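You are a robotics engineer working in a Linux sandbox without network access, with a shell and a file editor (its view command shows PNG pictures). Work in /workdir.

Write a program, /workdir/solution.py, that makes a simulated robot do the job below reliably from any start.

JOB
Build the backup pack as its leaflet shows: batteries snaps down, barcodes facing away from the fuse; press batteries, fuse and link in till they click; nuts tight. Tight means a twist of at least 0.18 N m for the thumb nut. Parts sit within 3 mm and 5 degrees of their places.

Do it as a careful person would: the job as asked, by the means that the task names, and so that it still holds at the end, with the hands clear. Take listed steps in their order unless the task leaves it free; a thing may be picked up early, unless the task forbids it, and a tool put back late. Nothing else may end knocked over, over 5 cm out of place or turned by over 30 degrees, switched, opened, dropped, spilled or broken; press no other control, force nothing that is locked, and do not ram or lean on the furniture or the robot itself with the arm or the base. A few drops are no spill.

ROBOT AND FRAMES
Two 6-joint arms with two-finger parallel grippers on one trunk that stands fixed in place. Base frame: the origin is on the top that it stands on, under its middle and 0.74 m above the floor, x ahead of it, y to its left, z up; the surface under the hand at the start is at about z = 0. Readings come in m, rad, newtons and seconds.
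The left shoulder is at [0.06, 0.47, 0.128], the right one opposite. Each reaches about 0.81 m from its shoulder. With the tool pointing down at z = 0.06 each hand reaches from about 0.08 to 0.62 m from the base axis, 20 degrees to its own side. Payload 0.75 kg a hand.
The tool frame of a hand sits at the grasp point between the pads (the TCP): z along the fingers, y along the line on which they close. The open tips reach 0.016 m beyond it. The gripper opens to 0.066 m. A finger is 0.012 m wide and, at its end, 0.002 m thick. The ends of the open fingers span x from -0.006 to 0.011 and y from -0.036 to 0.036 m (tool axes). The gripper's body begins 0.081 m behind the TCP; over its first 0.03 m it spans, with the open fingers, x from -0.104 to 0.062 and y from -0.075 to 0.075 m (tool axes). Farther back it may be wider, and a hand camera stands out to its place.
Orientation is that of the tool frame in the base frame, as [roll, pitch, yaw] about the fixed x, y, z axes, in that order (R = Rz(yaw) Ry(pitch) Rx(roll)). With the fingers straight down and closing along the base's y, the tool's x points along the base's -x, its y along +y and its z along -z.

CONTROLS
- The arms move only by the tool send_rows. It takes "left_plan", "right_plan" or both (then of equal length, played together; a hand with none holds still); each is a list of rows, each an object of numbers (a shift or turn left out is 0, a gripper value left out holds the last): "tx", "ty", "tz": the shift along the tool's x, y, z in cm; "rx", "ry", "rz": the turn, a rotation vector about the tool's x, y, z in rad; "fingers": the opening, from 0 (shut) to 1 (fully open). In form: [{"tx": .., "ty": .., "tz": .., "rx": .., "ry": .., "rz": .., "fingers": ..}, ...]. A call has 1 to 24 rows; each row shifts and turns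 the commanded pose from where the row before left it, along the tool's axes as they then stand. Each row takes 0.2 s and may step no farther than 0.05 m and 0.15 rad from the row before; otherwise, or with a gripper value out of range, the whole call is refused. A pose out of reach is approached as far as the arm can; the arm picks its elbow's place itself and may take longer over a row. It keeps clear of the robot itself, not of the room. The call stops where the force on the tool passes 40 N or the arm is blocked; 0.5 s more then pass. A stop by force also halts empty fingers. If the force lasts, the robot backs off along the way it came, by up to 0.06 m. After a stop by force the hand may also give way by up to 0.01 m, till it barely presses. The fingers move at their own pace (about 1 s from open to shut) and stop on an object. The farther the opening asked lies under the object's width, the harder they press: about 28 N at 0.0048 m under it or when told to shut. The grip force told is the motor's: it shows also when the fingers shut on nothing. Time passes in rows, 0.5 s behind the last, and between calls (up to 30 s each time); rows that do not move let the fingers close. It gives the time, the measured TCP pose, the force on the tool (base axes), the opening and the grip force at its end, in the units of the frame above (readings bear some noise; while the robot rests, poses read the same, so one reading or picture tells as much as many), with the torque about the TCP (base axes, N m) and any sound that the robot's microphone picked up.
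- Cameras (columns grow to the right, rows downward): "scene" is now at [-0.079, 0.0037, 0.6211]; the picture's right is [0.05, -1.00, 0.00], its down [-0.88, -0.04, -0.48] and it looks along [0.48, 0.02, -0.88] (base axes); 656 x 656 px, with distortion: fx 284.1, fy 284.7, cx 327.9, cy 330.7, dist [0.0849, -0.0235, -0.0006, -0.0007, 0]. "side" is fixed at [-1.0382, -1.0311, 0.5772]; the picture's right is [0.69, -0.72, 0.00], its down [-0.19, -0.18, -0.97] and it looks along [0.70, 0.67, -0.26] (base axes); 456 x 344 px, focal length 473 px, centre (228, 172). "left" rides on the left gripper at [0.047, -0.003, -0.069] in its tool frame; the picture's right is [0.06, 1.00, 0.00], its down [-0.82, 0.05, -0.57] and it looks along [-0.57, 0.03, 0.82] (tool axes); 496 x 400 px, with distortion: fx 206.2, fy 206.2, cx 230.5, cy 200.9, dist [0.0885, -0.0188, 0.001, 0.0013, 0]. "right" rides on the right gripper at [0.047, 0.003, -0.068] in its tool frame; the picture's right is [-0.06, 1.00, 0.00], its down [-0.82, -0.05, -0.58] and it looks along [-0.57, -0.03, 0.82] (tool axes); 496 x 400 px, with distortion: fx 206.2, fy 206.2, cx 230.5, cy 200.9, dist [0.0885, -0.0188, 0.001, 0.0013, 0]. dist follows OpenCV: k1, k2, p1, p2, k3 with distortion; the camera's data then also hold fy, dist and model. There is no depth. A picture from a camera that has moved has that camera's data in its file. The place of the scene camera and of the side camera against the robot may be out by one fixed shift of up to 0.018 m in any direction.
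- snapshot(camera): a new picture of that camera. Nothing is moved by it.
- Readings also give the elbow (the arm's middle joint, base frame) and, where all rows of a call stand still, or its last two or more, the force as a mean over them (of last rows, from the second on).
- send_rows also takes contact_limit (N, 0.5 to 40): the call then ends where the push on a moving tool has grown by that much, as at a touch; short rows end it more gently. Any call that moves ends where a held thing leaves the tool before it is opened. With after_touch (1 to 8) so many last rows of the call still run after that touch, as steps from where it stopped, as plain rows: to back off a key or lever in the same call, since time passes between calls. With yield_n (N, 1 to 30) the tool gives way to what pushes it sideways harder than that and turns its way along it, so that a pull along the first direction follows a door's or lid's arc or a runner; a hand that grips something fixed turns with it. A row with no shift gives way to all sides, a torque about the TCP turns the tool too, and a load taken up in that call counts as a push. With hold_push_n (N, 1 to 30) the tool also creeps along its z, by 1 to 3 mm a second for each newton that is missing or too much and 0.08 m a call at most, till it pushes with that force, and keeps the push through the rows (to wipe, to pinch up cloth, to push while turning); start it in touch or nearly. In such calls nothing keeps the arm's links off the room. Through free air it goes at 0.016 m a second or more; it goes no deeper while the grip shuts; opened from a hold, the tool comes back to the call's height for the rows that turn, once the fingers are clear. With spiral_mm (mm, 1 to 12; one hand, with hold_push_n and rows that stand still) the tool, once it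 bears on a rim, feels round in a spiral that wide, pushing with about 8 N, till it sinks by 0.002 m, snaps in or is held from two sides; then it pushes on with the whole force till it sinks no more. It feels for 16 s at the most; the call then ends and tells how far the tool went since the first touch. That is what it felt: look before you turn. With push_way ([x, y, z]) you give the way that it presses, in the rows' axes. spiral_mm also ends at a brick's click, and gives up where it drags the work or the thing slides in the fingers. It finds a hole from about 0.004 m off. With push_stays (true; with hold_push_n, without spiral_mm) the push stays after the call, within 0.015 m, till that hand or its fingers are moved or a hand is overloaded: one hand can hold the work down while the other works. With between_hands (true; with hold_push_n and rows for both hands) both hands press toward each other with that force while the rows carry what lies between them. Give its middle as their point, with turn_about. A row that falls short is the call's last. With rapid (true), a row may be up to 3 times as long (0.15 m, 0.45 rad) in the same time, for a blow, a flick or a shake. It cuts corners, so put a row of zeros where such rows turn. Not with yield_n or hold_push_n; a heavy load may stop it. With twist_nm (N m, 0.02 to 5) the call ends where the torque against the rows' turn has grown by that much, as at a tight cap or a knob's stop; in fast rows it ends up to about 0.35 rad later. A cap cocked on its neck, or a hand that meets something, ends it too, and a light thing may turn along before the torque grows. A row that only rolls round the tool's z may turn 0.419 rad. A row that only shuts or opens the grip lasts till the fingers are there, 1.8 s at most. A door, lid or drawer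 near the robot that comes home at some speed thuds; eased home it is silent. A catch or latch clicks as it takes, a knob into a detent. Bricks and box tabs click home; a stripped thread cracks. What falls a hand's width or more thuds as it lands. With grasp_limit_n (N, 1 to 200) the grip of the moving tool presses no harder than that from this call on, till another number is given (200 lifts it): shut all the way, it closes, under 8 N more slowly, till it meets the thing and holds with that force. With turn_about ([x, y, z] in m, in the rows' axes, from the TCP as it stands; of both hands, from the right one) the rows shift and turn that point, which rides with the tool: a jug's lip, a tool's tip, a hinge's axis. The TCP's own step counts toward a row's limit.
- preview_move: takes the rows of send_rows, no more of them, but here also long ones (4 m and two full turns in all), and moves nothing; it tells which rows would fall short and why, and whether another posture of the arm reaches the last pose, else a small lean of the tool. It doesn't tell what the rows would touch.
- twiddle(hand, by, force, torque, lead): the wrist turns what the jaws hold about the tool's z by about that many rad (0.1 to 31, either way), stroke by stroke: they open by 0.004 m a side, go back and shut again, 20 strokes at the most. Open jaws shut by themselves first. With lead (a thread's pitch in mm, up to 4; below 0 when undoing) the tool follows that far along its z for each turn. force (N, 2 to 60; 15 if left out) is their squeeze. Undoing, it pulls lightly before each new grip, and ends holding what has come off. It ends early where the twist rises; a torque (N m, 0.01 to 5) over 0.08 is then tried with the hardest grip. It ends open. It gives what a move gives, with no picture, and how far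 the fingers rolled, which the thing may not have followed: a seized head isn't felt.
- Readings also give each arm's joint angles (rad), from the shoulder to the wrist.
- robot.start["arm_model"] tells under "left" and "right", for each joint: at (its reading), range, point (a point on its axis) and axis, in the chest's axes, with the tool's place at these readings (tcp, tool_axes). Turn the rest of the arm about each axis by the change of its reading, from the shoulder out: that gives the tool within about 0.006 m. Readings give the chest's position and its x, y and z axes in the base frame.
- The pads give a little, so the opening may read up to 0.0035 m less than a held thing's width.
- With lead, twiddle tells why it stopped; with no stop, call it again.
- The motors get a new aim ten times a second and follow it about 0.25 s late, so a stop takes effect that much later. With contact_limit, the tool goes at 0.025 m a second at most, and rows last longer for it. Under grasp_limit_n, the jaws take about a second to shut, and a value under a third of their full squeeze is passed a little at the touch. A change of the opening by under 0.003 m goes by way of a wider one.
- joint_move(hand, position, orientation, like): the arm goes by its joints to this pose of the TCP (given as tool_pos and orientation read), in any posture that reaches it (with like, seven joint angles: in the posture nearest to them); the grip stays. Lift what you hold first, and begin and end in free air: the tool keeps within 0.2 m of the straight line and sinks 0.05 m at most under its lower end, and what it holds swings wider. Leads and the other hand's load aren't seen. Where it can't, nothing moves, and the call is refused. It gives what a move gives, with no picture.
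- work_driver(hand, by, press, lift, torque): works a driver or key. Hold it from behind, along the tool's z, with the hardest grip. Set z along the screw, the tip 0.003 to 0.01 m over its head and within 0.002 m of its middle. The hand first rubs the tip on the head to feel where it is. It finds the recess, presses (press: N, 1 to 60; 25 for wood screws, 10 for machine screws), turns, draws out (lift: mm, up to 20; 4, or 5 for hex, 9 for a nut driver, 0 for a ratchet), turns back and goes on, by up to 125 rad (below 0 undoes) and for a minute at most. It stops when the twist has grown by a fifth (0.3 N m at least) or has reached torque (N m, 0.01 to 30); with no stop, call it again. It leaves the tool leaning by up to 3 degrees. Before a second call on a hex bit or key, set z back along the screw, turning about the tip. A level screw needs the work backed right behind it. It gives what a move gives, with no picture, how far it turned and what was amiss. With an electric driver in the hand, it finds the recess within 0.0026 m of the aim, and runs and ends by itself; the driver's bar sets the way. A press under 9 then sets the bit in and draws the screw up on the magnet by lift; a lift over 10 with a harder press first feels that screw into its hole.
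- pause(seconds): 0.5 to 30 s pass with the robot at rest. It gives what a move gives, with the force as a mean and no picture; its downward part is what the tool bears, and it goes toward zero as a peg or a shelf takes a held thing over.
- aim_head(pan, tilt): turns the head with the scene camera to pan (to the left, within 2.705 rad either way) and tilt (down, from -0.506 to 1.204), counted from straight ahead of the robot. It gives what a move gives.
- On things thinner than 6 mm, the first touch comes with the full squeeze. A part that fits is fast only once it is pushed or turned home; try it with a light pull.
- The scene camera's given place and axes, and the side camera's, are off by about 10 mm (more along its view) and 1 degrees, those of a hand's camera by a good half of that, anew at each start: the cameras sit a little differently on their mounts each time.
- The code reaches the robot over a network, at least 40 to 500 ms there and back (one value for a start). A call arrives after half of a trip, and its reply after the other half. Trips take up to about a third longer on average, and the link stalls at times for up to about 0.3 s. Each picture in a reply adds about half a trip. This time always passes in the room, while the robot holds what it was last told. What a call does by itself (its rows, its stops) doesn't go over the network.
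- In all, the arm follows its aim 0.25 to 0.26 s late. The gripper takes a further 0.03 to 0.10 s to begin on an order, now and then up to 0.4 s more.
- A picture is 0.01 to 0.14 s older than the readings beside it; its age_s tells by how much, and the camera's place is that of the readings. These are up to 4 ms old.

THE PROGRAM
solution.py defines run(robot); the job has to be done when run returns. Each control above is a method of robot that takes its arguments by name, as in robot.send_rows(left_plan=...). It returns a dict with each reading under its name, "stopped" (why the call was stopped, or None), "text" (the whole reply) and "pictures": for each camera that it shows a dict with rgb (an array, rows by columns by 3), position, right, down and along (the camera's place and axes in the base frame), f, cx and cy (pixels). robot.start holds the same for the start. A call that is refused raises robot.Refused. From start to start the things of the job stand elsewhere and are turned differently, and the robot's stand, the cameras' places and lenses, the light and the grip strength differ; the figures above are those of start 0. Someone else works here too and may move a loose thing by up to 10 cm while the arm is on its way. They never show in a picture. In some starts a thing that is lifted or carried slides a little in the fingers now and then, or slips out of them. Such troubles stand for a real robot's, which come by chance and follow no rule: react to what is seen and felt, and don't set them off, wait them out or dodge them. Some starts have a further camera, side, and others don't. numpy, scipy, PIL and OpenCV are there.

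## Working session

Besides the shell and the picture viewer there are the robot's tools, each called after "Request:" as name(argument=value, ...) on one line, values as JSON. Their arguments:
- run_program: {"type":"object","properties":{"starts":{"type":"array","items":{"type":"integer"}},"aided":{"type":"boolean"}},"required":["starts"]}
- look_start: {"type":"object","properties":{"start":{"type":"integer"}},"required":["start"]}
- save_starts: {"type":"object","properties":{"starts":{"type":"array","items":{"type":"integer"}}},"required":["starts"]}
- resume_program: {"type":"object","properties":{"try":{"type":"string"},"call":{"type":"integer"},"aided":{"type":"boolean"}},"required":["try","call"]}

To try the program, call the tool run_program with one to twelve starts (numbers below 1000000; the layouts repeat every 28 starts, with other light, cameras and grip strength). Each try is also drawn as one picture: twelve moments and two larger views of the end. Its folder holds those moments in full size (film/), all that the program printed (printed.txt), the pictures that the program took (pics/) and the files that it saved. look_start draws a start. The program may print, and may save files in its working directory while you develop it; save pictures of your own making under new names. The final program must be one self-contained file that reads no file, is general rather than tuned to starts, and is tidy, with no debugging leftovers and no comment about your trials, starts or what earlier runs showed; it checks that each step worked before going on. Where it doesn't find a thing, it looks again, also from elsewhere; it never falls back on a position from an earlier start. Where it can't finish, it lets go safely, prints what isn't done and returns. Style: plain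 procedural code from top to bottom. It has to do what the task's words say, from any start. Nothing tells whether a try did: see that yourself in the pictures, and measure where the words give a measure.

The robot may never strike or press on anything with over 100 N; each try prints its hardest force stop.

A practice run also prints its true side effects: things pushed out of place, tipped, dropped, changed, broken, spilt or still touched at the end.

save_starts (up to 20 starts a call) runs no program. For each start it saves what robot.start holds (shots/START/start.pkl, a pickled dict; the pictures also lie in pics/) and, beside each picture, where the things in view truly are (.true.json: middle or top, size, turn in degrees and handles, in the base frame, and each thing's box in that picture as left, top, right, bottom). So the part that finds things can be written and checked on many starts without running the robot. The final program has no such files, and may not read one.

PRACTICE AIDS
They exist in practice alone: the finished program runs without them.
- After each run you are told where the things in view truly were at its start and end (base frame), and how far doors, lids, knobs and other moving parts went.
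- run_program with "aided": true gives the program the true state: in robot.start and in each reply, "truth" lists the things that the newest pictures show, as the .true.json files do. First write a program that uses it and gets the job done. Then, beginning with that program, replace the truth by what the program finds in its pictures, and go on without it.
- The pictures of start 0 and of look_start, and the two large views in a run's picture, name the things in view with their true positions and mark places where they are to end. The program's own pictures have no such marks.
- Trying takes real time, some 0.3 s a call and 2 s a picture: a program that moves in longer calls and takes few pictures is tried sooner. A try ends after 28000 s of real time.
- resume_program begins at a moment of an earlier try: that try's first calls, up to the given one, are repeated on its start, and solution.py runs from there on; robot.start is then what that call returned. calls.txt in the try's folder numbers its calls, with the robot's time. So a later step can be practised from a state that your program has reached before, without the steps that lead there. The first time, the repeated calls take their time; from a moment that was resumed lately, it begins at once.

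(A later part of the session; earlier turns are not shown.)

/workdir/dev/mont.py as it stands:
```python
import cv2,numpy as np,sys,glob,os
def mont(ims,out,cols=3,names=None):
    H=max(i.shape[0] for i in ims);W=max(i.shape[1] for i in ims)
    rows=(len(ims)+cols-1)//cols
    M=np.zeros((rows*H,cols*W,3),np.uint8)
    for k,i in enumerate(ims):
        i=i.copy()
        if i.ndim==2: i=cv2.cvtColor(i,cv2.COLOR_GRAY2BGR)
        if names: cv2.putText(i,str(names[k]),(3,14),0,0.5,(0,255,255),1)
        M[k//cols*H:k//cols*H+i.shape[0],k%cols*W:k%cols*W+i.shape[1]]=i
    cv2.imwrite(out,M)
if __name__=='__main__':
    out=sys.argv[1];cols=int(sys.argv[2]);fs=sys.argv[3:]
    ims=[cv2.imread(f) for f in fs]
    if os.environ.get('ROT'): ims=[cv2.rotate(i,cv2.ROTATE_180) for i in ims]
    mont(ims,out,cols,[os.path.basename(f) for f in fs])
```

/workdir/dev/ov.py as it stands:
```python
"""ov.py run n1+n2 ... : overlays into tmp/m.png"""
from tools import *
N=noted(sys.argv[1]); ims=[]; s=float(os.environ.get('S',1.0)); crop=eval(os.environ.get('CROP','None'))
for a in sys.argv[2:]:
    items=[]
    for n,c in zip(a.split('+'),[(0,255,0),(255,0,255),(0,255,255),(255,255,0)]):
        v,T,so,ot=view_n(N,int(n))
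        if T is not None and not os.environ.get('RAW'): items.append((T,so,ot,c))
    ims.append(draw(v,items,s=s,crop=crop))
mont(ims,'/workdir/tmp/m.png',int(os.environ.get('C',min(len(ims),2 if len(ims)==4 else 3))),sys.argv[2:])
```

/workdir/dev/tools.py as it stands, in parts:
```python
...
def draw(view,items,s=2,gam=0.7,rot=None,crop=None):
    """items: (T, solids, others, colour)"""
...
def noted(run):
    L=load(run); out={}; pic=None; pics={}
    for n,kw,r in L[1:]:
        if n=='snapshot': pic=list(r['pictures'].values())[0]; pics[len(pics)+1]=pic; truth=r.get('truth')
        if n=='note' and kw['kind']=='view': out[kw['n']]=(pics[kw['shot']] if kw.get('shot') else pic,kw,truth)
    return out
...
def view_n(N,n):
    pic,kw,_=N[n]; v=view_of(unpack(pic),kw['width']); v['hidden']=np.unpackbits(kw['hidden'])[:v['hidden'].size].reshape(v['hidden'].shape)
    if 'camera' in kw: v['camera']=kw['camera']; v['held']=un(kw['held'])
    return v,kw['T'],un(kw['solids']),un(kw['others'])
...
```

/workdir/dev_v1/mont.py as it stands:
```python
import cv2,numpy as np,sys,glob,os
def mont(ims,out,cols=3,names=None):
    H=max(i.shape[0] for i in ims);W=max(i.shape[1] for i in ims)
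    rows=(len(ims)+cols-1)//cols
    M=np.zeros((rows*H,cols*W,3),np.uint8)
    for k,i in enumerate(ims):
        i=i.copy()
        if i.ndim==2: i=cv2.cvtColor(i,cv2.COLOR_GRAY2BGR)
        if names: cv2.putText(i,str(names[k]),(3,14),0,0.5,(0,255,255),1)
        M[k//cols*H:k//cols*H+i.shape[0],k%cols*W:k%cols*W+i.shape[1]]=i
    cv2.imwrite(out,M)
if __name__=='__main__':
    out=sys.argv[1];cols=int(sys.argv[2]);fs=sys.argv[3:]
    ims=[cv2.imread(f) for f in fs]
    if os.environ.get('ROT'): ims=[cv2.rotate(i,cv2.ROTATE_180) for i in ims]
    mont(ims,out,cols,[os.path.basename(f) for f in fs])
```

View /workdir/tmp/m.png

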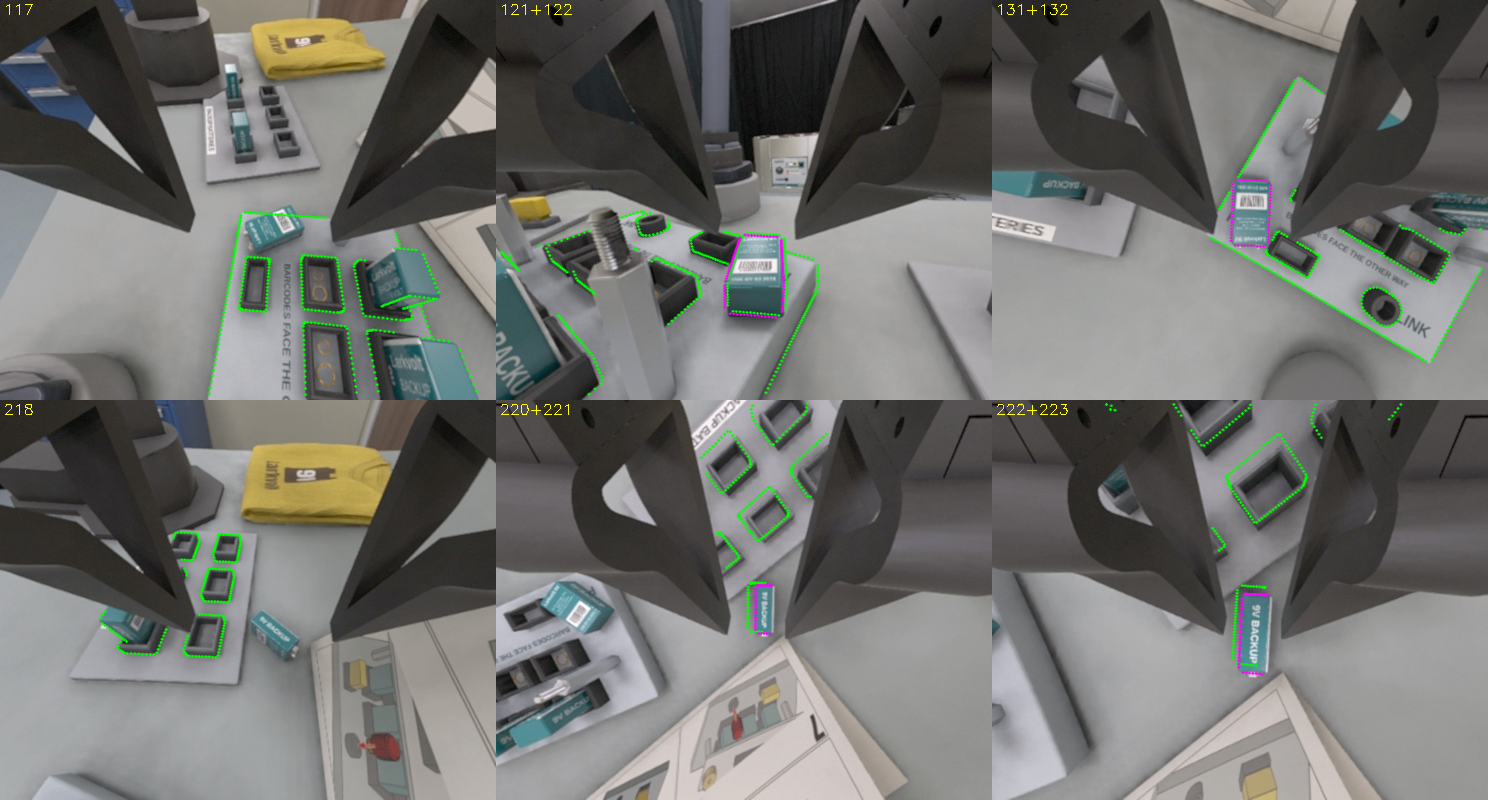

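View /workdir/runs/031_start9/film.png

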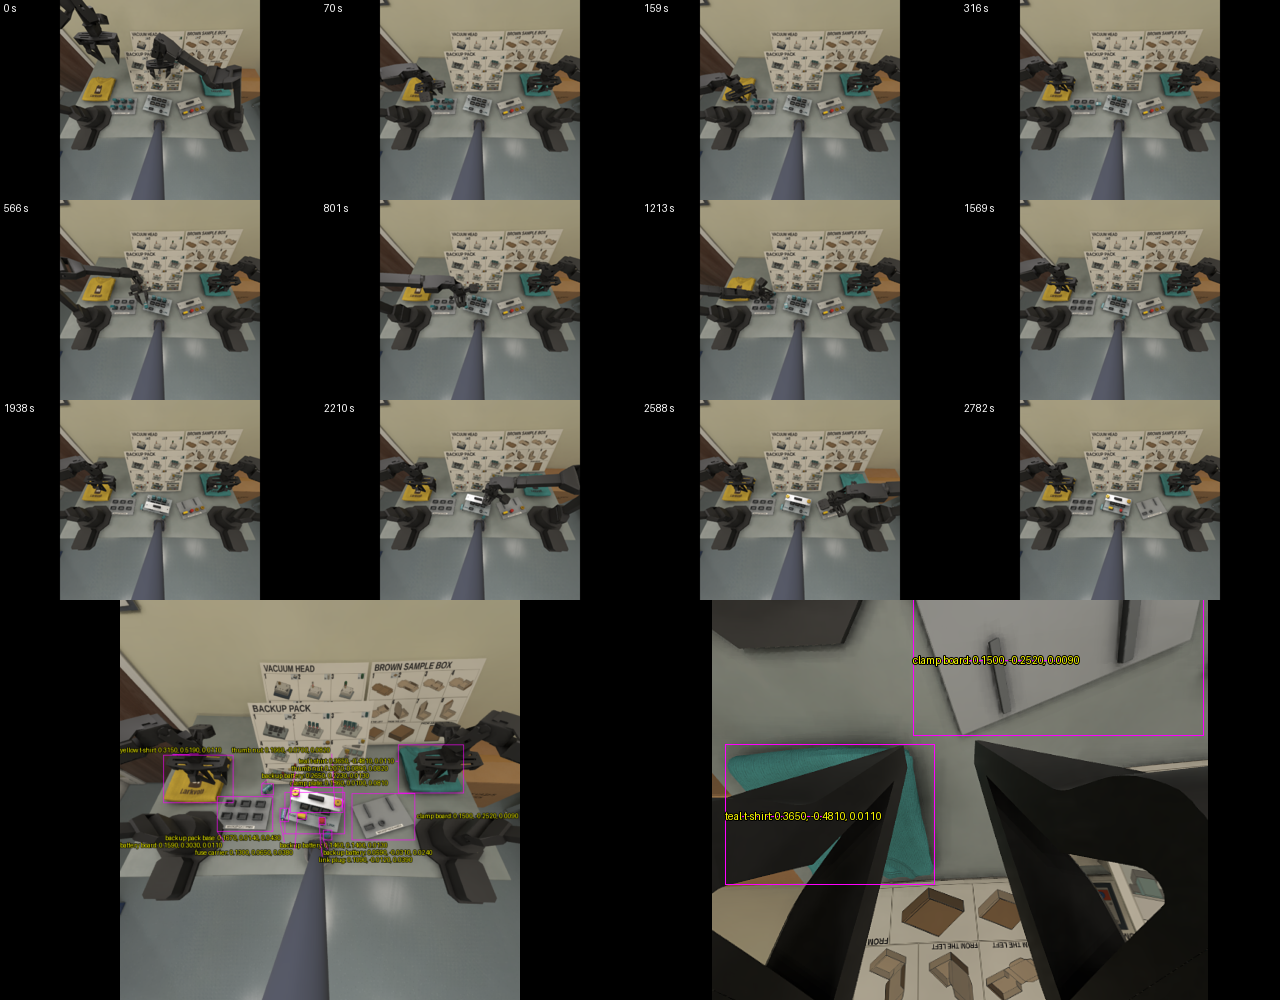

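```bash
cd /workdir; for s in 3 6 8; do echo == $s; grep "INJECTED\|FOUND\|TROUBLE\|plan .* rest\|GAVE\|stopped\|  >" runs/031_start$s/log.txt | grep -v "heard: snap\|injected drop\|heard: thud\|twist" | cut -c1-190 | uniq -f 3 | head -34; done
```

```text
== 3
  34   54.3  INJECTED battery 8 42 [195.74 267.42 151.03]
  47   84.6  FOUND battery battery board [200.83 284.67  32.36] [0.09 0.82 0.57] TRUE [0.196, 0.297, 0.032] yaw 90.0 tilt 56 foot 7
 116  188.2  INJECTED battery 20 43 [156.11 152.38 147.16]
 128  216.2  FOUND battery battery board [153.41 153.28  24.59] [ 0. -0.  1.] TRUE [0.186, 0.059, 0.045] yaw -71.0 tilt 1 foot 21
 155  261.6  INJECTED battery 14 44 [146.31 268.02 150.34]
 167  290.2  FOUND battery battery board [168.59 281.31  31.2 ] [ 0.46  0.82 -0.34] TRUE [0.164, 0.294, 0.031] yaw 174.0 tilt 109 foot 8
 167  290.2  plan battery left total 26.434 first 12.251 base rest [ 80.4  -15.75  33.2 ] w 48.5 58.5 tip [ 1.83 -2.38 24.  ] lean 25.13 37.5
 185  337.0  plan battery right total 14.182 first 8.596 base rest [ 80.35 -40.4   22.  ] w 26.1 36.1 tip [-0.   -2.38 31.17] lean 37.5 52.5
 249  457.0  INJECTED plate 32 34 [187.25   3.03 124.17]
 342  824.6  FOUND plate base [325.42   0.52  23.2 ] [-0.39 -0.01  0.92] TRUE [0.129, -0.016, 0.045] yaw -71.0 tilt 2 foot 33
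 342  824.6  TROUBLE the plate lies where neither hand can take it
 353  872.9  FOUND plate base [325.27  -5.75  22.14] [-0.37  0.    0.93] TRUE [0.129, -0.016, 0.045] yaw -71.0 tilt 2 foot 33
 353  872.9  TROUBLE the plate lies where neither hand can take it
 364  918.5  FOUND plate base [325.55  -1.56  22.38] [-0.37 -0.01  0.93] TRUE [0.129, -0.016, 0.045] yaw -71.0 tilt 2 foot 33
 364  918.5  TROUBLE the plate lies where neither hand can take it
 375  962.9  FOUND plate base [325.55  -0.1   22.19] [-0.36 -0.01  0.93] TRUE [0.129, -0.016, 0.045] yaw -71.0 tilt 2 foot 33
 375  962.9  TROUBLE the plate lies where neither hand can take it
 386 1006.0  FOUND plate base [325.6   -0.05  22.17] [-0.36 -0.01  0.93] TRUE [0.129, -0.016, 0.045] yaw -71.0 tilt 2 foot 33
 386 1006.0  TROUBLE the plate lies where neither hand can take it
 397 1047.2  FOUND plate base [325.7   -2.59  22.05] [-0.36 -0.01  0.93] TRUE [0.129, -0.016, 0.045] yaw -71.0 tilt 2 foot 33
 397 1047.2  TROUBLE the plate lies where neither hand can take it
 408 1090.8  FOUND plate base [325.78   0.14  22.11] [-0.36 -0.01  0.93] TRUE [0.129, -0.016, 0.045] yaw -71.0 tilt 2 foot 33
 408 1090.8  TROUBLE the plate lies where neither hand can take it
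 419 1133.4  FOUND plate base [325.77  -0.63  22.11] [-0.36 -0.01  0.93] TRUE [0.129, -0.016, 0.045] yaw -71.0 tilt 2 foot 33
 419 1133.4  TROUBLE the plate lies where neither hand can take it
 430 1176.4  FOUND plate base [325.76  -2.76  21.92] [-0.37 -0.01  0.93] TRUE [0.129, -0.016, 0.045] yaw -71.0 tilt 2 foot 33
 430 1176.4  TROUBLE the plate lies where neither hand can take it
 441 1218.8  FOUND plate base [325.83  -1.95  22.07] [-0.36 -0.01  0.93] TRUE [0.129, -0.016, 0.045] yaw -71.0 tilt 2 foot 33
 441 1218.8  TROUBLE the plate lies where neither hand can take it
 452 1261.5  FOUND plate base [325.71  -2.81  22.41] [-0.37 -0.01  0.93] TRUE [0.129, -0.016, 0.045] yaw -71.0 tilt 2 foot 33
 452 1261.5  TROUBLE the plate lies where neither hand can take it
 452 1261.5  GAVE UP clamp plate
== 6
  35   65.8  INJECTED battery 34 44 [207.23  18.67 149.85]
  47   94.0  FOUND battery base [280.12  73.62  14.43] [ 0.12  0.99 -0.01] TRUE [0.283, 0.072, 0.013] yaw 1.0 tilt 90 foot 0
  47   94.0  plan battery left total 17.303 first 12.486 base rest [-81.6  -39.65  22.  ] w 16.9 26.9 tip [ 2.38 -0.   38.17] lean 38.276 52.5
  75  153.2  TROUBLE the battery has slipped out of the fingers
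  86  181.0  FOUND battery base [286.9  -17.12  10.36] [ 0.03 -1.   -0.03] TRUE [0.288, -0.019, 0.009] yaw -179.0 tilt 90 foot 0
  86  181.0  plan battery right total 19.185 first 14.293 base rest [ 79.6  -40.35  22.  ] w 26.1 32.1 tip [ 0.    2.12 11.88] lean 46.702 45.0
 127  272.2   > send_rows ['the right tool went since the first touch: [0.0, 0.0008, -0.0076]', 'stopped in row 3 (right hand): it sank and bears again, or is held from two sides; the comman
 166  328.9  INJECTED battery 19 42 [193.87 106.15 156.42]
 178  357.0  FOUND battery battery board [245.88 274.21   8.48] [0.55 0.84 0.02] TRUE [0.252, 0.277, 0.009] yaw 146.0 tilt 90 foot 0
 178  357.0  plan battery left total 14.346 first 9.032 base rest [  3.4  -43.65  22.  ] w 26.1 36.1 tip [ 0.   -2.12 30.88] lean 43.774 45.0
 241  478.6   > send_rows ['the left tool went since the first touch: [0.0001, -0.0007, -0.0053]', 'stopped in row 3 (left hand): it sank and bears again, or is held from two sides; the comm
 259  506.2  INJECTED battery 9 44 [138.55 319.5  148.68]
 271  535.6  FOUND battery battery board [182.99 314.14  23.98] [ 1.    0.02 -0.  ] TRUE [0.19, 0.318, 0.024] yaw 90.0 tilt 90 foot 9
 271  535.6  plan battery left total 22.233 first 8.196 base rest [-82.4  -64.25  33.2 ] w 48.5 58.5 tip [ 1.15 -2.77 24.  ] lean 18.285 22.5
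 289  584.9  plan battery left total 14.037 first 8.621 battery board rest [ 59.6  -52.35   8.  ] w 26.1 36.1 tip [ 0.   -2.12 30.88] lean 45.0 45.0
 320  643.7  TROUBLE the battery has slipped out of the fingers
 333  673.1  FOUND battery battery board [128.53 153.59  24.19] [-0.  0.  1.] TRUE [0.132, 0.157, 0.024] yaw 158.0 tilt 0 foot 0
 375  749.2  INJECTED plate 30 34 [182.03 -25.39 127.  ]
 387  782.9  FOUND plate base [162.54  -2.06  24.62] [ 0.1  -0.15  0.98] TRUE [0.176, -0.025, 0.09] yaw -97.0 tilt 8 foot 67
 387  782.9  TROUBLE the plate lies where neither hand can take it
 398  822.5  FOUND plate base [163.49  -1.91  24.65] [ 0.08 -0.14  0.99] TRUE [0.177, -0.025, 0.09] yaw -96.0 tilt 8 foot 67
 398  822.5  TROUBLE the plate lies where neither hand can take it
 438 1003.5  FOUND plate base [116.96 -12.81  46.04] [-0.04  0.    1.  ] TRUE [0.125, -0.016, 0.045] yaw -92.0 tilt 2 foot 32
 534 1215.2   > send_rows ['stopped in row 13 (right hand): the torque grew by the amount asked; the commanded pose is now the measured one']
 547 1231.7   > send_rows ['stopped in row 3 (right hand): the torque grew by the amount asked; the commanded pose is now the measured one']
 562 1262.9  INJECTED nut 23 50 [ 154.36 -166.    124.25]
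 574 1293.9  FOUND nut parts board [ 154.25 -163.6    15.6 ] [0.02 0.02 1.  ] TRUE [0.176, -0.091, 0.082] yaw -35.0 tilt 0 foot 75
 676 1483.8   > send_rows ['stopped in row 9 (right hand): the torque grew by the amount asked; the commanded pose is now the measured one']
 687 1498.5   > send_rows ['stopped in row 3 (right hand): the torque grew by the amount asked; the commanded pose is now the measured one']
 720 1553.9  INJECTED link 27 34 [110.89 -36.74 134.12]
 732 1583.2  FOUND link parts board [  58.   -227.85   17.33] [ 0.44  0.89 -0.11] TRUE [0.055, -0.227, 0.011] yaw 155.0 tilt 90 foot -1
 732 1583.2  plan link left total 13.747 first 8.882 battery board rest [ 60. -52.   8.] w 22.0 32.0 tip [ 0.   -2.12 19.88] lean 51.094 45.0
== 8
  35   61.1  INJECTED battery 42 43 [235.97  -8.34  98.87]
  47   88.7  FOUND battery base [212.92 -11.26  44.72] [-0.88 -0.47 -0.01] TRUE [0.223, -0.008, 0.044] yaw -62.0 tilt 90 foot 35
  82  158.2  TROUBLE the battery has slipped out of the fingers
  93  182.3  FOUND battery battery board [180.61 331.37  32.7 ] [ 0.02 -0.03  1.  ] TRUE [0.188, 0.34, 0.032] yaw -87.0 tilt 0 foot 8
 100  195.7  INJECTED battery 6 44 [185.07 329.16 145.9 ]
 112  220.5  FOUND battery battery board [211.39 330.55  21.2 ] [ 0.84 -0.25 -0.49] TRUE [0.218, 0.341, 0.021] yaw -102.0 tilt 119 foot 0
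 112  220.5  plan battery left total 19.793 first 6.311 base rest [-65.14 -22.57  32.4 ] w 26.1 36.1 tip [ 0.    2.97 33.39] lean 24.121 7.5
 122  249.7  TROUBLE the battery has slipped out of the fingers
 135  275.9  FOUND battery battery board [227.64 318.77  17.97] [ 0.9  -0.37 -0.21] TRUE [0.234, 0.329, 0.019] yaw -177.0 tilt 102 foot 0
 135  275.9  plan battery left total 23.565 first 18.113 base rest [-81.96 -39.47  22.  ] w 16.9 23.9 tip [-9.19  0.   39.91] lean 50.243 52.5
 199  381.4  INJECTED battery 18 43 [155.52 164.44 147.94]
 211  409.0  FOUND battery base [181.36 138.74   9.6 ] [-0.09 -1.   -0.01] TRUE [0.19, 0.142, 0.009] yaw 176.0 tilt 90 foot 0
 211  409.0  plan battery left total 16.943 first 12.127 base rest [-81.47 -40.04  22.  ] w 26.1 36.1 tip [ 0.    2.38 12.17] lean 38.001 52.5
 217  430.5  TROUBLE the fingers do not get round the battery
 217  430.5  plan battery left total 18.045 first 5.261 base rest [-65.14 -22.57  32.4 ] w 26.1 36.1 tip [ 0.  3. 33.] lean 2.482 0.0
 250  497.4  TROUBLE the battery does not sit as expected in the fingers
 296  578.4  INJECTED battery 32 43 [188.98  89.78 148.49]
 308  606.0  FOUND battery battery board [160.77 139.4   10.11] [-0.93  0.37  0.  ] TRUE [0.168, 0.149, 0.009] yaw 68.0 tilt 90 foot 0
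 314  623.2  TROUBLE the battery is not where it was
 325  649.9  FOUND battery battery board [160.85 139.46  10.17] [-0.93  0.37  0.01] TRUE [0.168, 0.149, 0.009] yaw 68.0 tilt 90 foot 0
 387  772.3   > send_rows ['the right tool went since the first touch: [-0.0004, 0.0, -0.003]']
 403  793.6  INJECTED nut 0 31 [ 105.25 -278.57   60.48]
 415  823.1  FOUND nut parts board [ 106.42 -278.91   16.02] [-0.03  0.03  1.  ] TRUE [0.115, -0.282, 0.016] yaw 110.0 tilt 0 foot 8
 477  944.0   > send_rows ['stopped in row 12 (right hand): the torque grew by the amount asked; the commanded pose is now the measured one']
 487  955.5   > send_rows ['stopped in row 3 (right hand): the torque grew by the amount asked; the commanded pose is now the measured one']
 492  959.8  plan nut right total 13.069 first 6.561 base rest [  3.  -44.   22.1] w 27.0 37.0 tip [ 0.55 -0.55  7.1 ] lean 15.0 15.0
 501  983.6  INJECTED nut 21 47 [ 132.1  -189.51  126.06]
 513 1012.5  FOUND nut parts board [ 148.76 -233.03   16.51] [ 0.01  0.02 -1.  ] TRUE [0.157, -0.236, 0.016] yaw -113.0 tilt 180 foot 8
 513 1012.5  plan nut right total 27.685 first 11.459 parts board rest [-69.55  33.    21.45] w 27.0 37.0 tip [-0.   -1.83  9.88] lean 38.126 52.5
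 524 1052.1  TROUBLE the parts board is not in sight
 536 1077.7  plan nut right total 17.988 first 11.95 battery board rest [ 60.  -52.    8.1] w 27.0 34.0 tip [0.   1.19 8.41] lean 37.5 52.5
 544 1106.6   > send_rows ["right hand out of reach, approached as far as the arm can: row 10 (row 10: the arm would meet the robot's body; short by 0.013 m and 0.07 rad)"]
 544 1106.6  TROUBLE the right hand can't get to its place by the battery board
 559 1131.0  plan nut right total 15.921 first 9.414 base rest [  3.  -44.   22.1] w 27.0 37.0 tip [-0.   -2.12  7.88] lean 45.0 45.0
```

```bash
cd /workdir; f=runs/031_start8/log.txt; awk '($1>=212 && $1<=217) || ($1>=238 && $1<=262) || ($1>=309 && $1<=314) || ($1>=520 && $1<=524)' $f | grep -v "stand \|barcode" | cut -c1-170;  grep -B3 "not in sight" $f | tail -4 | cut -c1-170; grep -B3 "not in sight" runs/031_start9/log.txt | tail -4 | cut -c1-170
```

```text
 213  424.5 [126] sight base 0.968 13 [ 1.77 -0.47 -0.41 -0.08 -0.45  0.05] unlike 0.11
 213  424.5 [127] part battery 0.982 13 0.777 [-0.66 -3.02 -0.03 -0.02 -0.04  0.39]
 215  426.6 [128] sight base 0.663 41 [ 2.36  0.15 -1.25  0.05 -0.31 -0.04] unlike 0.147
 215  426.6 [129] part battery 0.732 41 0.795 [ 0.12 -4.39 -0.1  -0.08 -0.07 -0.12]
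 216  429.2  settle [-1.8  -0.2   0.12 -0.07 -0.38 -0.34]
 217  430.5  at grasp [ -9.28  -0.78 -11.25   0.15   0.11  -1.66] [-4.6 11.9 23.4]
 217  430.5  TROUBLE the fingers do not get round the battery
 217  430.5  plan battery left total 18.045 first 5.261 base rest [-65.14 -22.57  32.4 ] w 26.1 36.1 tip [ 0.  3. 33.] lean 2.482 0.0
 239  476.3 [140] sight base 0.916 462 [-0.41 -1.46 -2.02 -0.48  0.23  0.02] unlike 0.057
 239  476.3 [141] part battery 0.676 43 0.851 [ 0.26 -0.5  -0.01 -0.08  0.03  0.1 ]
 240  477.9  settle [-1.46 -0.03 -0.49 -0.08 -0.2   0.15]
 241  479.7  at grasp [-0.66 -0.66 -0.54  0.08 -0.32  0.29] [-1.5 -0.6  0.9]
 242  480.7  gripped 24.9 [-1.02 -0.88 -0.19  0.08 -0.37  0.29] [ 0.  -1.2  2.5]
 243  482.2  detour [np.float64(-4.3), np.float64(0.0)]
 246  492.7 [142] held battery 0.313 18 [-0.06  0.32  3.94 -0.1  -0.17  0.19]
 246  492.7 [143] sight base 0.739 247 [ 1.84 16.46  3.68 -1.9   0.21  0.86] unlike 0.128
 248  495.7 [144] held battery 0.288 17 [-0.08  0.32  3.89 -0.09 -0.23  0.18]
 248  495.7 [145] sight base 0.782 258 [ 0.08 -1.   -1.22 -0.11  0.01 -0.2 ] unlike 0.063
 250  497.4 [146] held battery 0.296 17 [-0.08  0.33  3.91 -0.1  -0.24  0.19]
 250  497.4 [147] sight base 0.766 240 [-0.01  0.29  0.29  0.08  0.01 -0.03] unlike 0.003
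 250  497.4  TROUBLE the battery does not sit as expected in the fingers
 255  512.6 [152] held battery 0.215 13 [ 0.01 -0.19 11.16  0.03  0.06 -0.08]
 255  512.6 [153] sight base 0.935 73 [-10.75   7.05  -1.66   1.36  -0.41   5.08] unlike 0.132
 257  515.4 [154] held battery 0.245 14 [ 0.01 -0.2  11.06  0.05  0.09 -0.1 ]
 257  515.4 [155] sight base 0.926 202 [ 1.23 -2.77 -6.59 -0.24  1.82 -1.66] unlike 0.073
 259  517.7 [156] held battery 0.244 14 [ 0.   -0.2  11.04  0.05  0.07 -0.1 ]
 259  517.7 [157] sight base 0.843 179 [-0.03 -0.19 -0.04  0.1  -0.13 -0.03] unlike 0.016
 260  519.6  settle [ 0.84  0.7  -0.07  0.22  0.03  0.26]
 261  521.1  put down [-0.47 -0.82 -1.38 -0.15 -0.02 -0.11] [-0.1 -1.   1.2]
 310  619.2 [185] sight battery board 0.059 5 [25.99 21.39  0.02  0.    0.09 -5.84] unlike 0.125
 310  619.2 [186] part battery 0.0 0 0.249 [0. 0. 0. 0. 0. 0.]
 312  621.6 [187] sight battery board 0.438 83 [  1.73 -18.49  -3.31  -2.79   2.49  -2.36] unlike 0.178
 312  621.6 [188] part battery 0.178 12 0.635 [-2.09 -9.79 -0.04 -0.02  0.01  0.04]
 314  623.2 [189] sight battery board 0.439 83 [  1.68 -18.52  -3.05  -2.71   2.23  -2.31] unlike 0.179
 314  623.2 [190] part battery 0.191 14 0.642 [-2.77 -9.48 -0.06 -0.01  0.02 -0.03]
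 314  623.2  TROUBLE the battery is not where it was
 520 1044.8  at grasp [ 0.57 -0.66 -0.28 -0.32 -0.1   0.51] [-0.7  1.   0.3]
 521 1045.9  gripped 25.9 [-0.32  0.1  -0.1  -0.13 -0.13  0.1 ] [-0.9 -0.5  1.6]
 524 1052.1 [273] held nut 0.845 62 [-0.39  0.06 -0.09 -0.01 -0.02 -0.03]
 524 1052.1 [274] sight parts board 0.0 0 [ 0.  0.  0.  0.  0. -0.] unlike 0.194
 524 1052.1  TROUBLE the parts board is not in sight
 705 1407.0  gripped 31.4 [-0.01  0.6  -0.31 -0.02  0.17 -0.07] [-0.7  0.   4.4]
 709 1415.3 [339] held fuse 0.306 15 [-0.33  0.04 -0.   -0.01  0.    0.04]
 709 1415.3 [340] sight parts board 0.257 28 [ 9.56  4.65  2.93 -0.64 -0.93 -0.62] unlike 0.114
 709 1415.3  TROUBLE the parts board is not in sight
1055 2666.4   > send_rows ['stops so far: 10, the hardest at 53 N']
1056 2666.4 [565] held fuse 0.783 40 [-0.41 -0.04  0.02 -0.03  0.02  0.27]
1056 2666.4 [566] sight parts board 0.467 20 [ 0.87  0.68 -0.45  0.26 -0.37 -0.18] unlike 0.164
1056 2666.4  TROUBLE the parts board is not in sight
```

```bash
cd /workdir/dev; python3 ov.py 31_8 126+127 128+129 146+147 185+186 189+190 273+274 339+340 152+153 154+155
```

```text
(no output)
```

View /workdir/tmp/m.png

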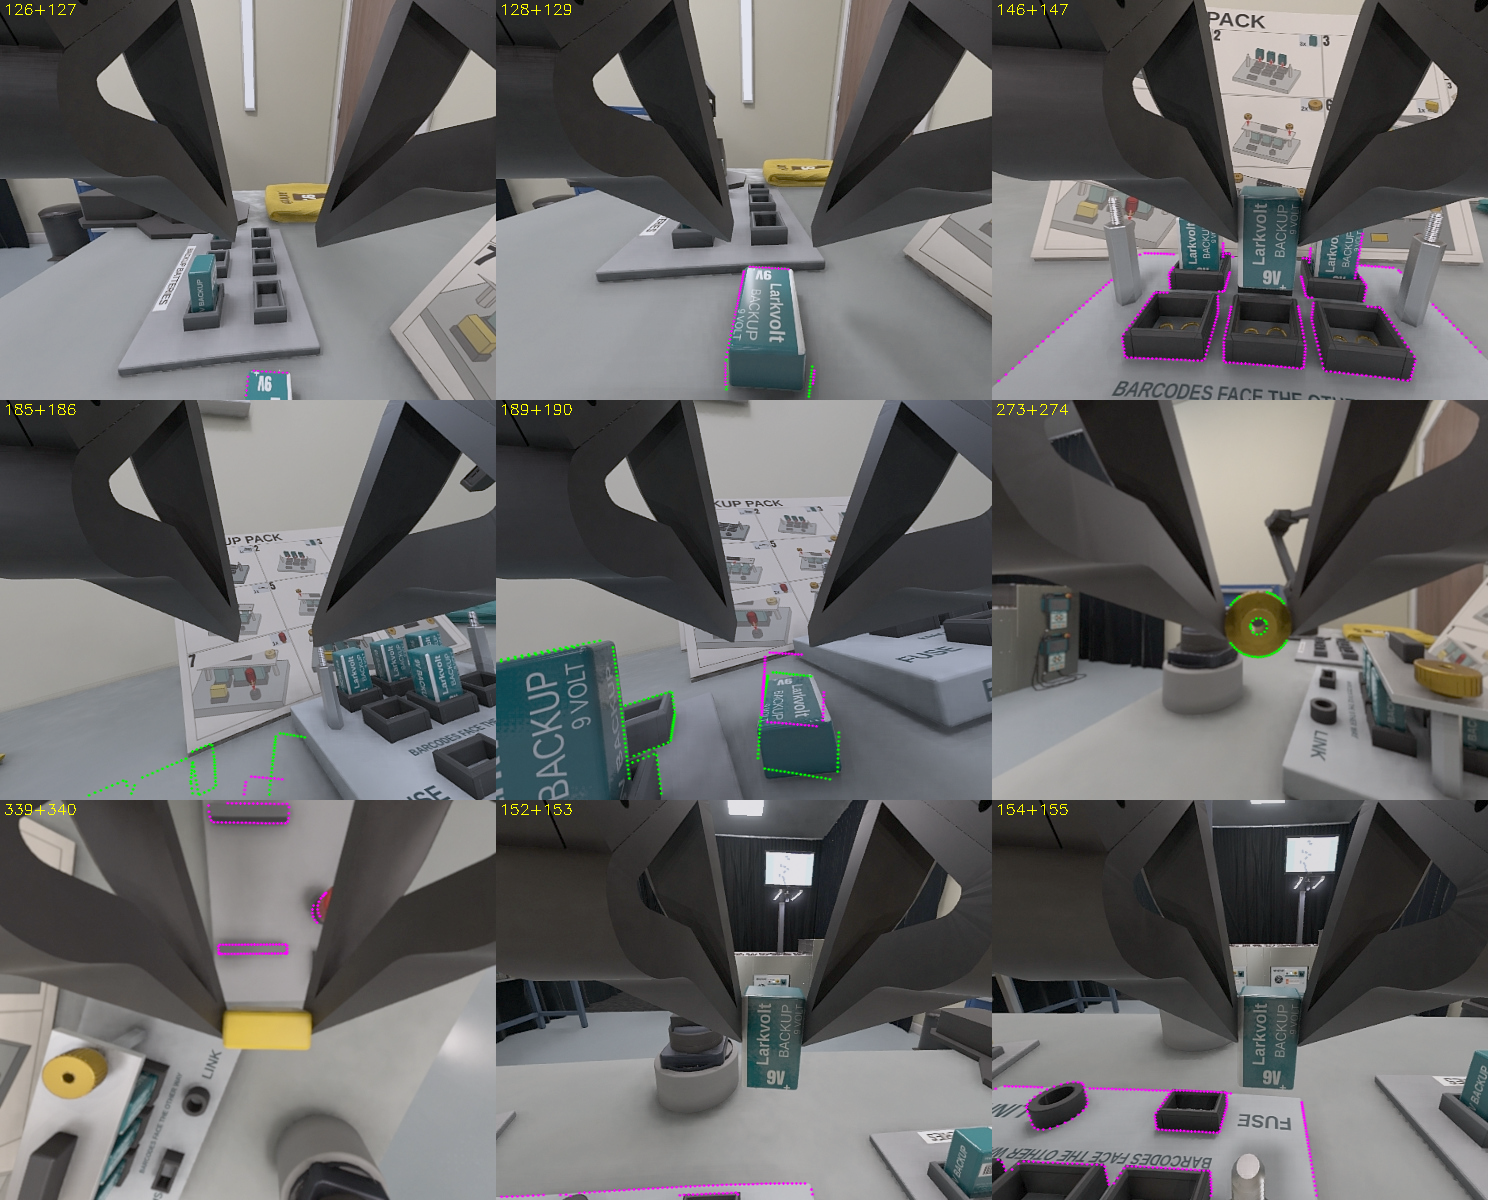

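```bash
cd /workdir/dev; S=2 CROP="(150,60,350,260)" C=3 python3 ov.py 31_8 141 146 152;  awk '($1>=217 && $1<=239)' ../runs/031_start8/log.txt | cut -c1-170 | tail -22
```

```text
 217  430.5  TROUBLE the fingers do not get round the battery
 217  430.5  plan battery left total 18.045 first 5.261 base rest [-65.14 -22.57  32.4 ] w 26.1 36.1 tip [ 0.  3. 33.] lean 2.482 0.0
 220  449.0 [130] sight base 0.745 263 [-0.08  0.05 -0.16 -0.04 -0.13  0.12] unlike 0.09
 220  449.0 [131] part battery 0.937 33 0.886 [ 0.39  6.88 -0.03 -0.07  0.01  0.3 ]
 222  451.3 [132] sight base 0.848 300 [ 0.44 -1.04 -0.14  0.01 -0.15 -0.55] unlike 0.074
 222  451.3 [133] part battery 0.996 40 0.888 [-0.02  0.03 -0.02  0.08 -0.06 -0.17]
 222  451.3  barcode -0.942 [0.36 0.48] 0.747
 223  452.9  settle [-1.01 -0.1  -0.13 -0.03 -0.14  0.  ]
 224  454.1  at grasp [-0.04  0.01 -1.38 -0.03 -0.2   0.06] [-0.3 -0.8  0.2]
 225  455.1  gripped 25.4 [ 0.94 -0.23 -0.36  0.03  0.2   0.12] [-0.5  0.3  3.7]
 228  461.6 [134] held battery 0.999 31 [ 0.51  0.11  0.08 -0.01  0.02  0.04]
 228  461.6 [135] sight base 0.972 135 [ 1.36 -1.62  0.57 -0.33 -0.49  0.  ] unlike 0.101
 230  463.9 [136] held battery 0.995 32 [ 0.79  0.32  0.1  -0.02 -0.    0.43]
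 230  463.9 [137] sight base 0.895 162 [ 0.39 -0.71 -0.08 -0.28 -0.14 -0.29] unlike 0.06
 231  465.7  settle [ 0.33 -0.07  0.57  0.28 -0.09 -0.11]
 232  467.2  put down [-0.94 -1.6  -1.33 -0.43  0.06  0.14] [-0.9  0.6  6.4]
 235  470.5  plan battery left total 12.784 first 12.784 base SEAT [ 0.  -0.9 22. ] w 26.1 36.1 tip [ 0.    1.83 30.62] lean 52.5 37.5
 237  473.6 [138] sight base 0.908 368 [ -0.46 -17.88   0.69  -2.57   2.27  -2.52] unlike 0.108
 237  473.6 [139] part battery 0.784 38 0.815 [ 0.62 -0.97 -0.02  0.05  0.12  0.69]
 239  476.3 [140] sight base 0.916 462 [-0.41 -1.46 -2.02 -0.48  0.23  0.02] unlike 0.057
 239  476.3 [141] part battery 0.676 43 0.851 [ 0.26 -0.5  -0.01 -0.08  0.03  0.1 ]
 239  476.3  barcode -0.956 [0.39 0.42] 0.933
```

View /workdir/tmp/m.png

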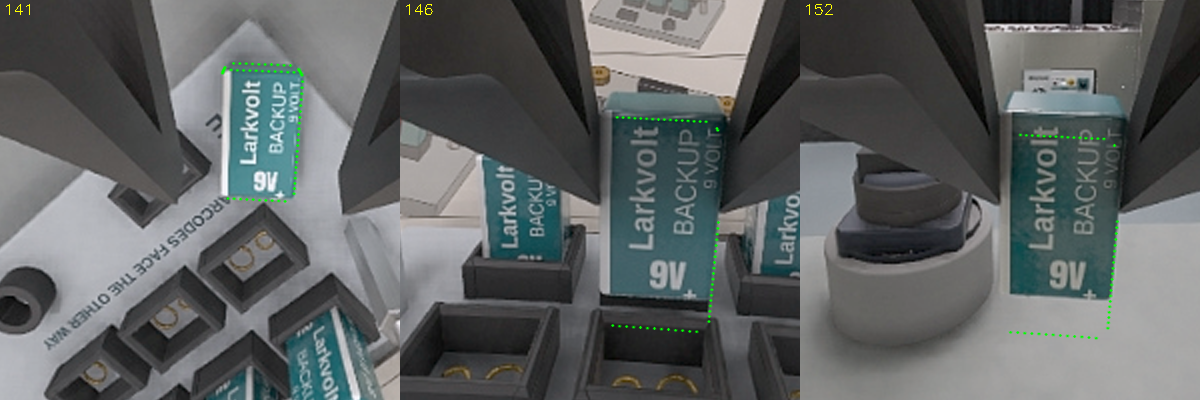

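```bash
cd /workdir; awk '($1>=249 && $1<=342)' runs/031_start3/log.txt | grep "spots\|locate" | cut -c1-210 | sed 's/array//g' | head -24; awk '($1>=376 && $1<=387)' runs/031_start6/log.txt | grep "spots\|locate\|sight" | sed 's/array//g'| cut -c1-210
```

```text
 252  461.6 [141] spots [([320., -15.,  25.]), ([229., -32.,  25.]), ([214.,   7.,  25.]), ([196.,  52.,  25.]), ([186., -47.,  25.]), ([172.,  -8.,  25.]), ([156.,  37.,  25.
 261  490.6 [146] locate plate 3 [(0.25, 0.37, 0, 12), (0.26, 0.35, 0, 10), (0.25, 0.34, 0, 11), (0.25, 0.33, 0, 12), (0.25, 0.32, 0, 14), (0.25, 0.32, 0, 14), (0.25, 0.3, 0, 14), (0.24, 0.31, 0, 13)]
 270  538.1 [151] locate plate 1 [(0.11, 0.24, 48, 53), (0.1, 0.2, 47, 45), (0.11, 0.2, 48, 46), (0.12, 0.18, 48, 48), (0.12, 0.18, 48, 48), (0.11, 0.21, 49, 46), (0.12, 0.18, 48, 48), (0.1, 0.18, 50, 49)]
 280  580.4 [156] locate plate 2 [(0.06, 0.24, 74, 44), (0.06, 0.24, 75, 45), (0.05, 0.2, 78, 45), (0.04, 0.19, 79, 50), (0.09, 0.29, 83, 52), (0.04, 0.2, 80, 53), (0.03, 0.15, 80, 50), (0.05, 0.2, 84, 54)]
 283  600.6 [158] spots [([ 164., -137.,   25.]), ([138., -21.,  25.]), ([121., 160.,  25.]), ([211., -99.,  25.]), ([205.,  65.,  25.]), ([321.,  -4.,  25.]), ([275., 127.,  
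 292  628.1 [163] locate plate 2 [(0.0, 0.0, 15, 3), (0.0, 0.0, 16, 3), (0.0, 0.0, 22, 15), (0.55, 0.0, 32, 13), (0.55, 0.0, 32, 13), (0.61, 0.0, 34, 14), (0.7, 0.0, 36, 16), (0.6, 0.0, 34, 15)]
 302  662.3 [168] locate plate 2 [(0.14, 0.33, 13, 17), (0.06, 0.43, 14, 12), (0.04, 0.28, 16, 12), (0.04, 0.3, 17, 12), (0.09, 0.13, 15, 30), (0.11, 0.11, 16, 31), (0.08, 0.11, 16, 14), (0.05, 0.12, 17, 12)]
 312  706.7 [173] locate plate 2 [(0.07, 0.13, 96, 17), (0.04, 0.12, 101, 13), (0.05, 0.12, 102, 13), (0.04, 0.14, 104, 28), (0.07, 0.13, 105, 14), (0.07, 0.13, 105, 14), (0.07, 0.13, 105, 14), (0.07, 0.13, 105
 314  720.6 [175] spots [([ 202., -162.,   25.]), ([ 295., -168.,   25.]), ([258., -51.,  25.]), ([ 317., -181.,   25.]), ([290., -55.,  25.]), ([323., -99.,  25.]), ([326.,  
 323  744.0 [180] locate plate 2 [(0.1, 0.26, 0, 25), (0.09, 0.26, 0, 27), (0.1, 0.25, 0, 12), (0.11, 0.24, 0, 10), (0.1, 0.24, 0, 10), (0.11, 0.24, 0, 9), (0.1, 0.26, 0, 25), (0.11, 0.24, 0, 9)]
 332  782.6 [185] locate plate 3 [(0.08, 0.11, 0, 13), (0.07, 0.11, 0, 13), (0.05, 0.12, 0, 20), (0.07, 0.11, 0, 30), (0.06, 0.12, 0, 3), (0.05, 0.07, 0, 18), (0.06, 0.12, 3, 6), (0.06, 0.12, 3, 6)]
 342  824.6 [190] locate plate 4 [(0.73, 0.53, 0, 22), (0.73, 0.53, 0, 23), (0.73, 0.53, 0, 23), (0.73, 0.52, 0, 23), (0.73, 0.52, 0, 24), (0.73, 0.52, 0, 24), (0.72, 0.51, 0, 24), (0.72, 0.51, 0, 24)]
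 378  753.8 [206] spots [([207.,  -7.,  25.]), ([205., -51.,  25.]), ([166.,  42.,  25.]), ([162.,  -2.,  25.]), ([159., -49.,  25.]), ([ 128., -273.,   25.]), ([ 130., -228.,   25.]), ([ 85., -43.,  25.])]
 381  764.3 [207] sight base 0.31 199 [ 0.74  5.34  1.33 -0.82  0.43  0.49] unlike 0.153
 383  769.5 [208] sight base 0.427 261 [ 1.62  1.67  2.17  1.53 -0.55 -0.44] unlike 0.157
 385  776.8 [209] sight base 0.561 339 [-0.4  -0.86  0.02  0.48  0.04 -0.21] unlike 0.053
 387  782.9 [210] sight base 0.306 203 [ 1.12  5.18  0.78 -0.42  0.36  0.58] unlike 0.165
 387  782.9 [211] locate plate 1 [(0.83, 0.59, 5, 10), (0.55, 0.8, 6, 16), (0.86, 0.52, 6, 13), (0.54, 0.75, 7, 15), (0.55, 0.76, 9, 15), (0.8, 0.52, 8, 12), (0.79, 0.53, 8, 12), (0.8, 0.47, 8, 17)]
```

```bash
cd /workdir/dev; python3 - <<'E'
from tools import *
ims=[]
for r,ns in (('31_3',(141,142,144,157)),('31_6',(206,207,208,209,210))):
    N=noted(r)
    for n in ns:
        v,T,so,ot=view_n(N,n)
        ims.append(draw(v,[],s=2,crop=(204,250,452,450)) if v['width'] is None else draw(v,[],s=1))
mont(ims,'/workdir/tmp/m.png',3,[str(i) for i in (141,142,144,157,206,207,208,209,210)])
E
```

```text
(no output)
```

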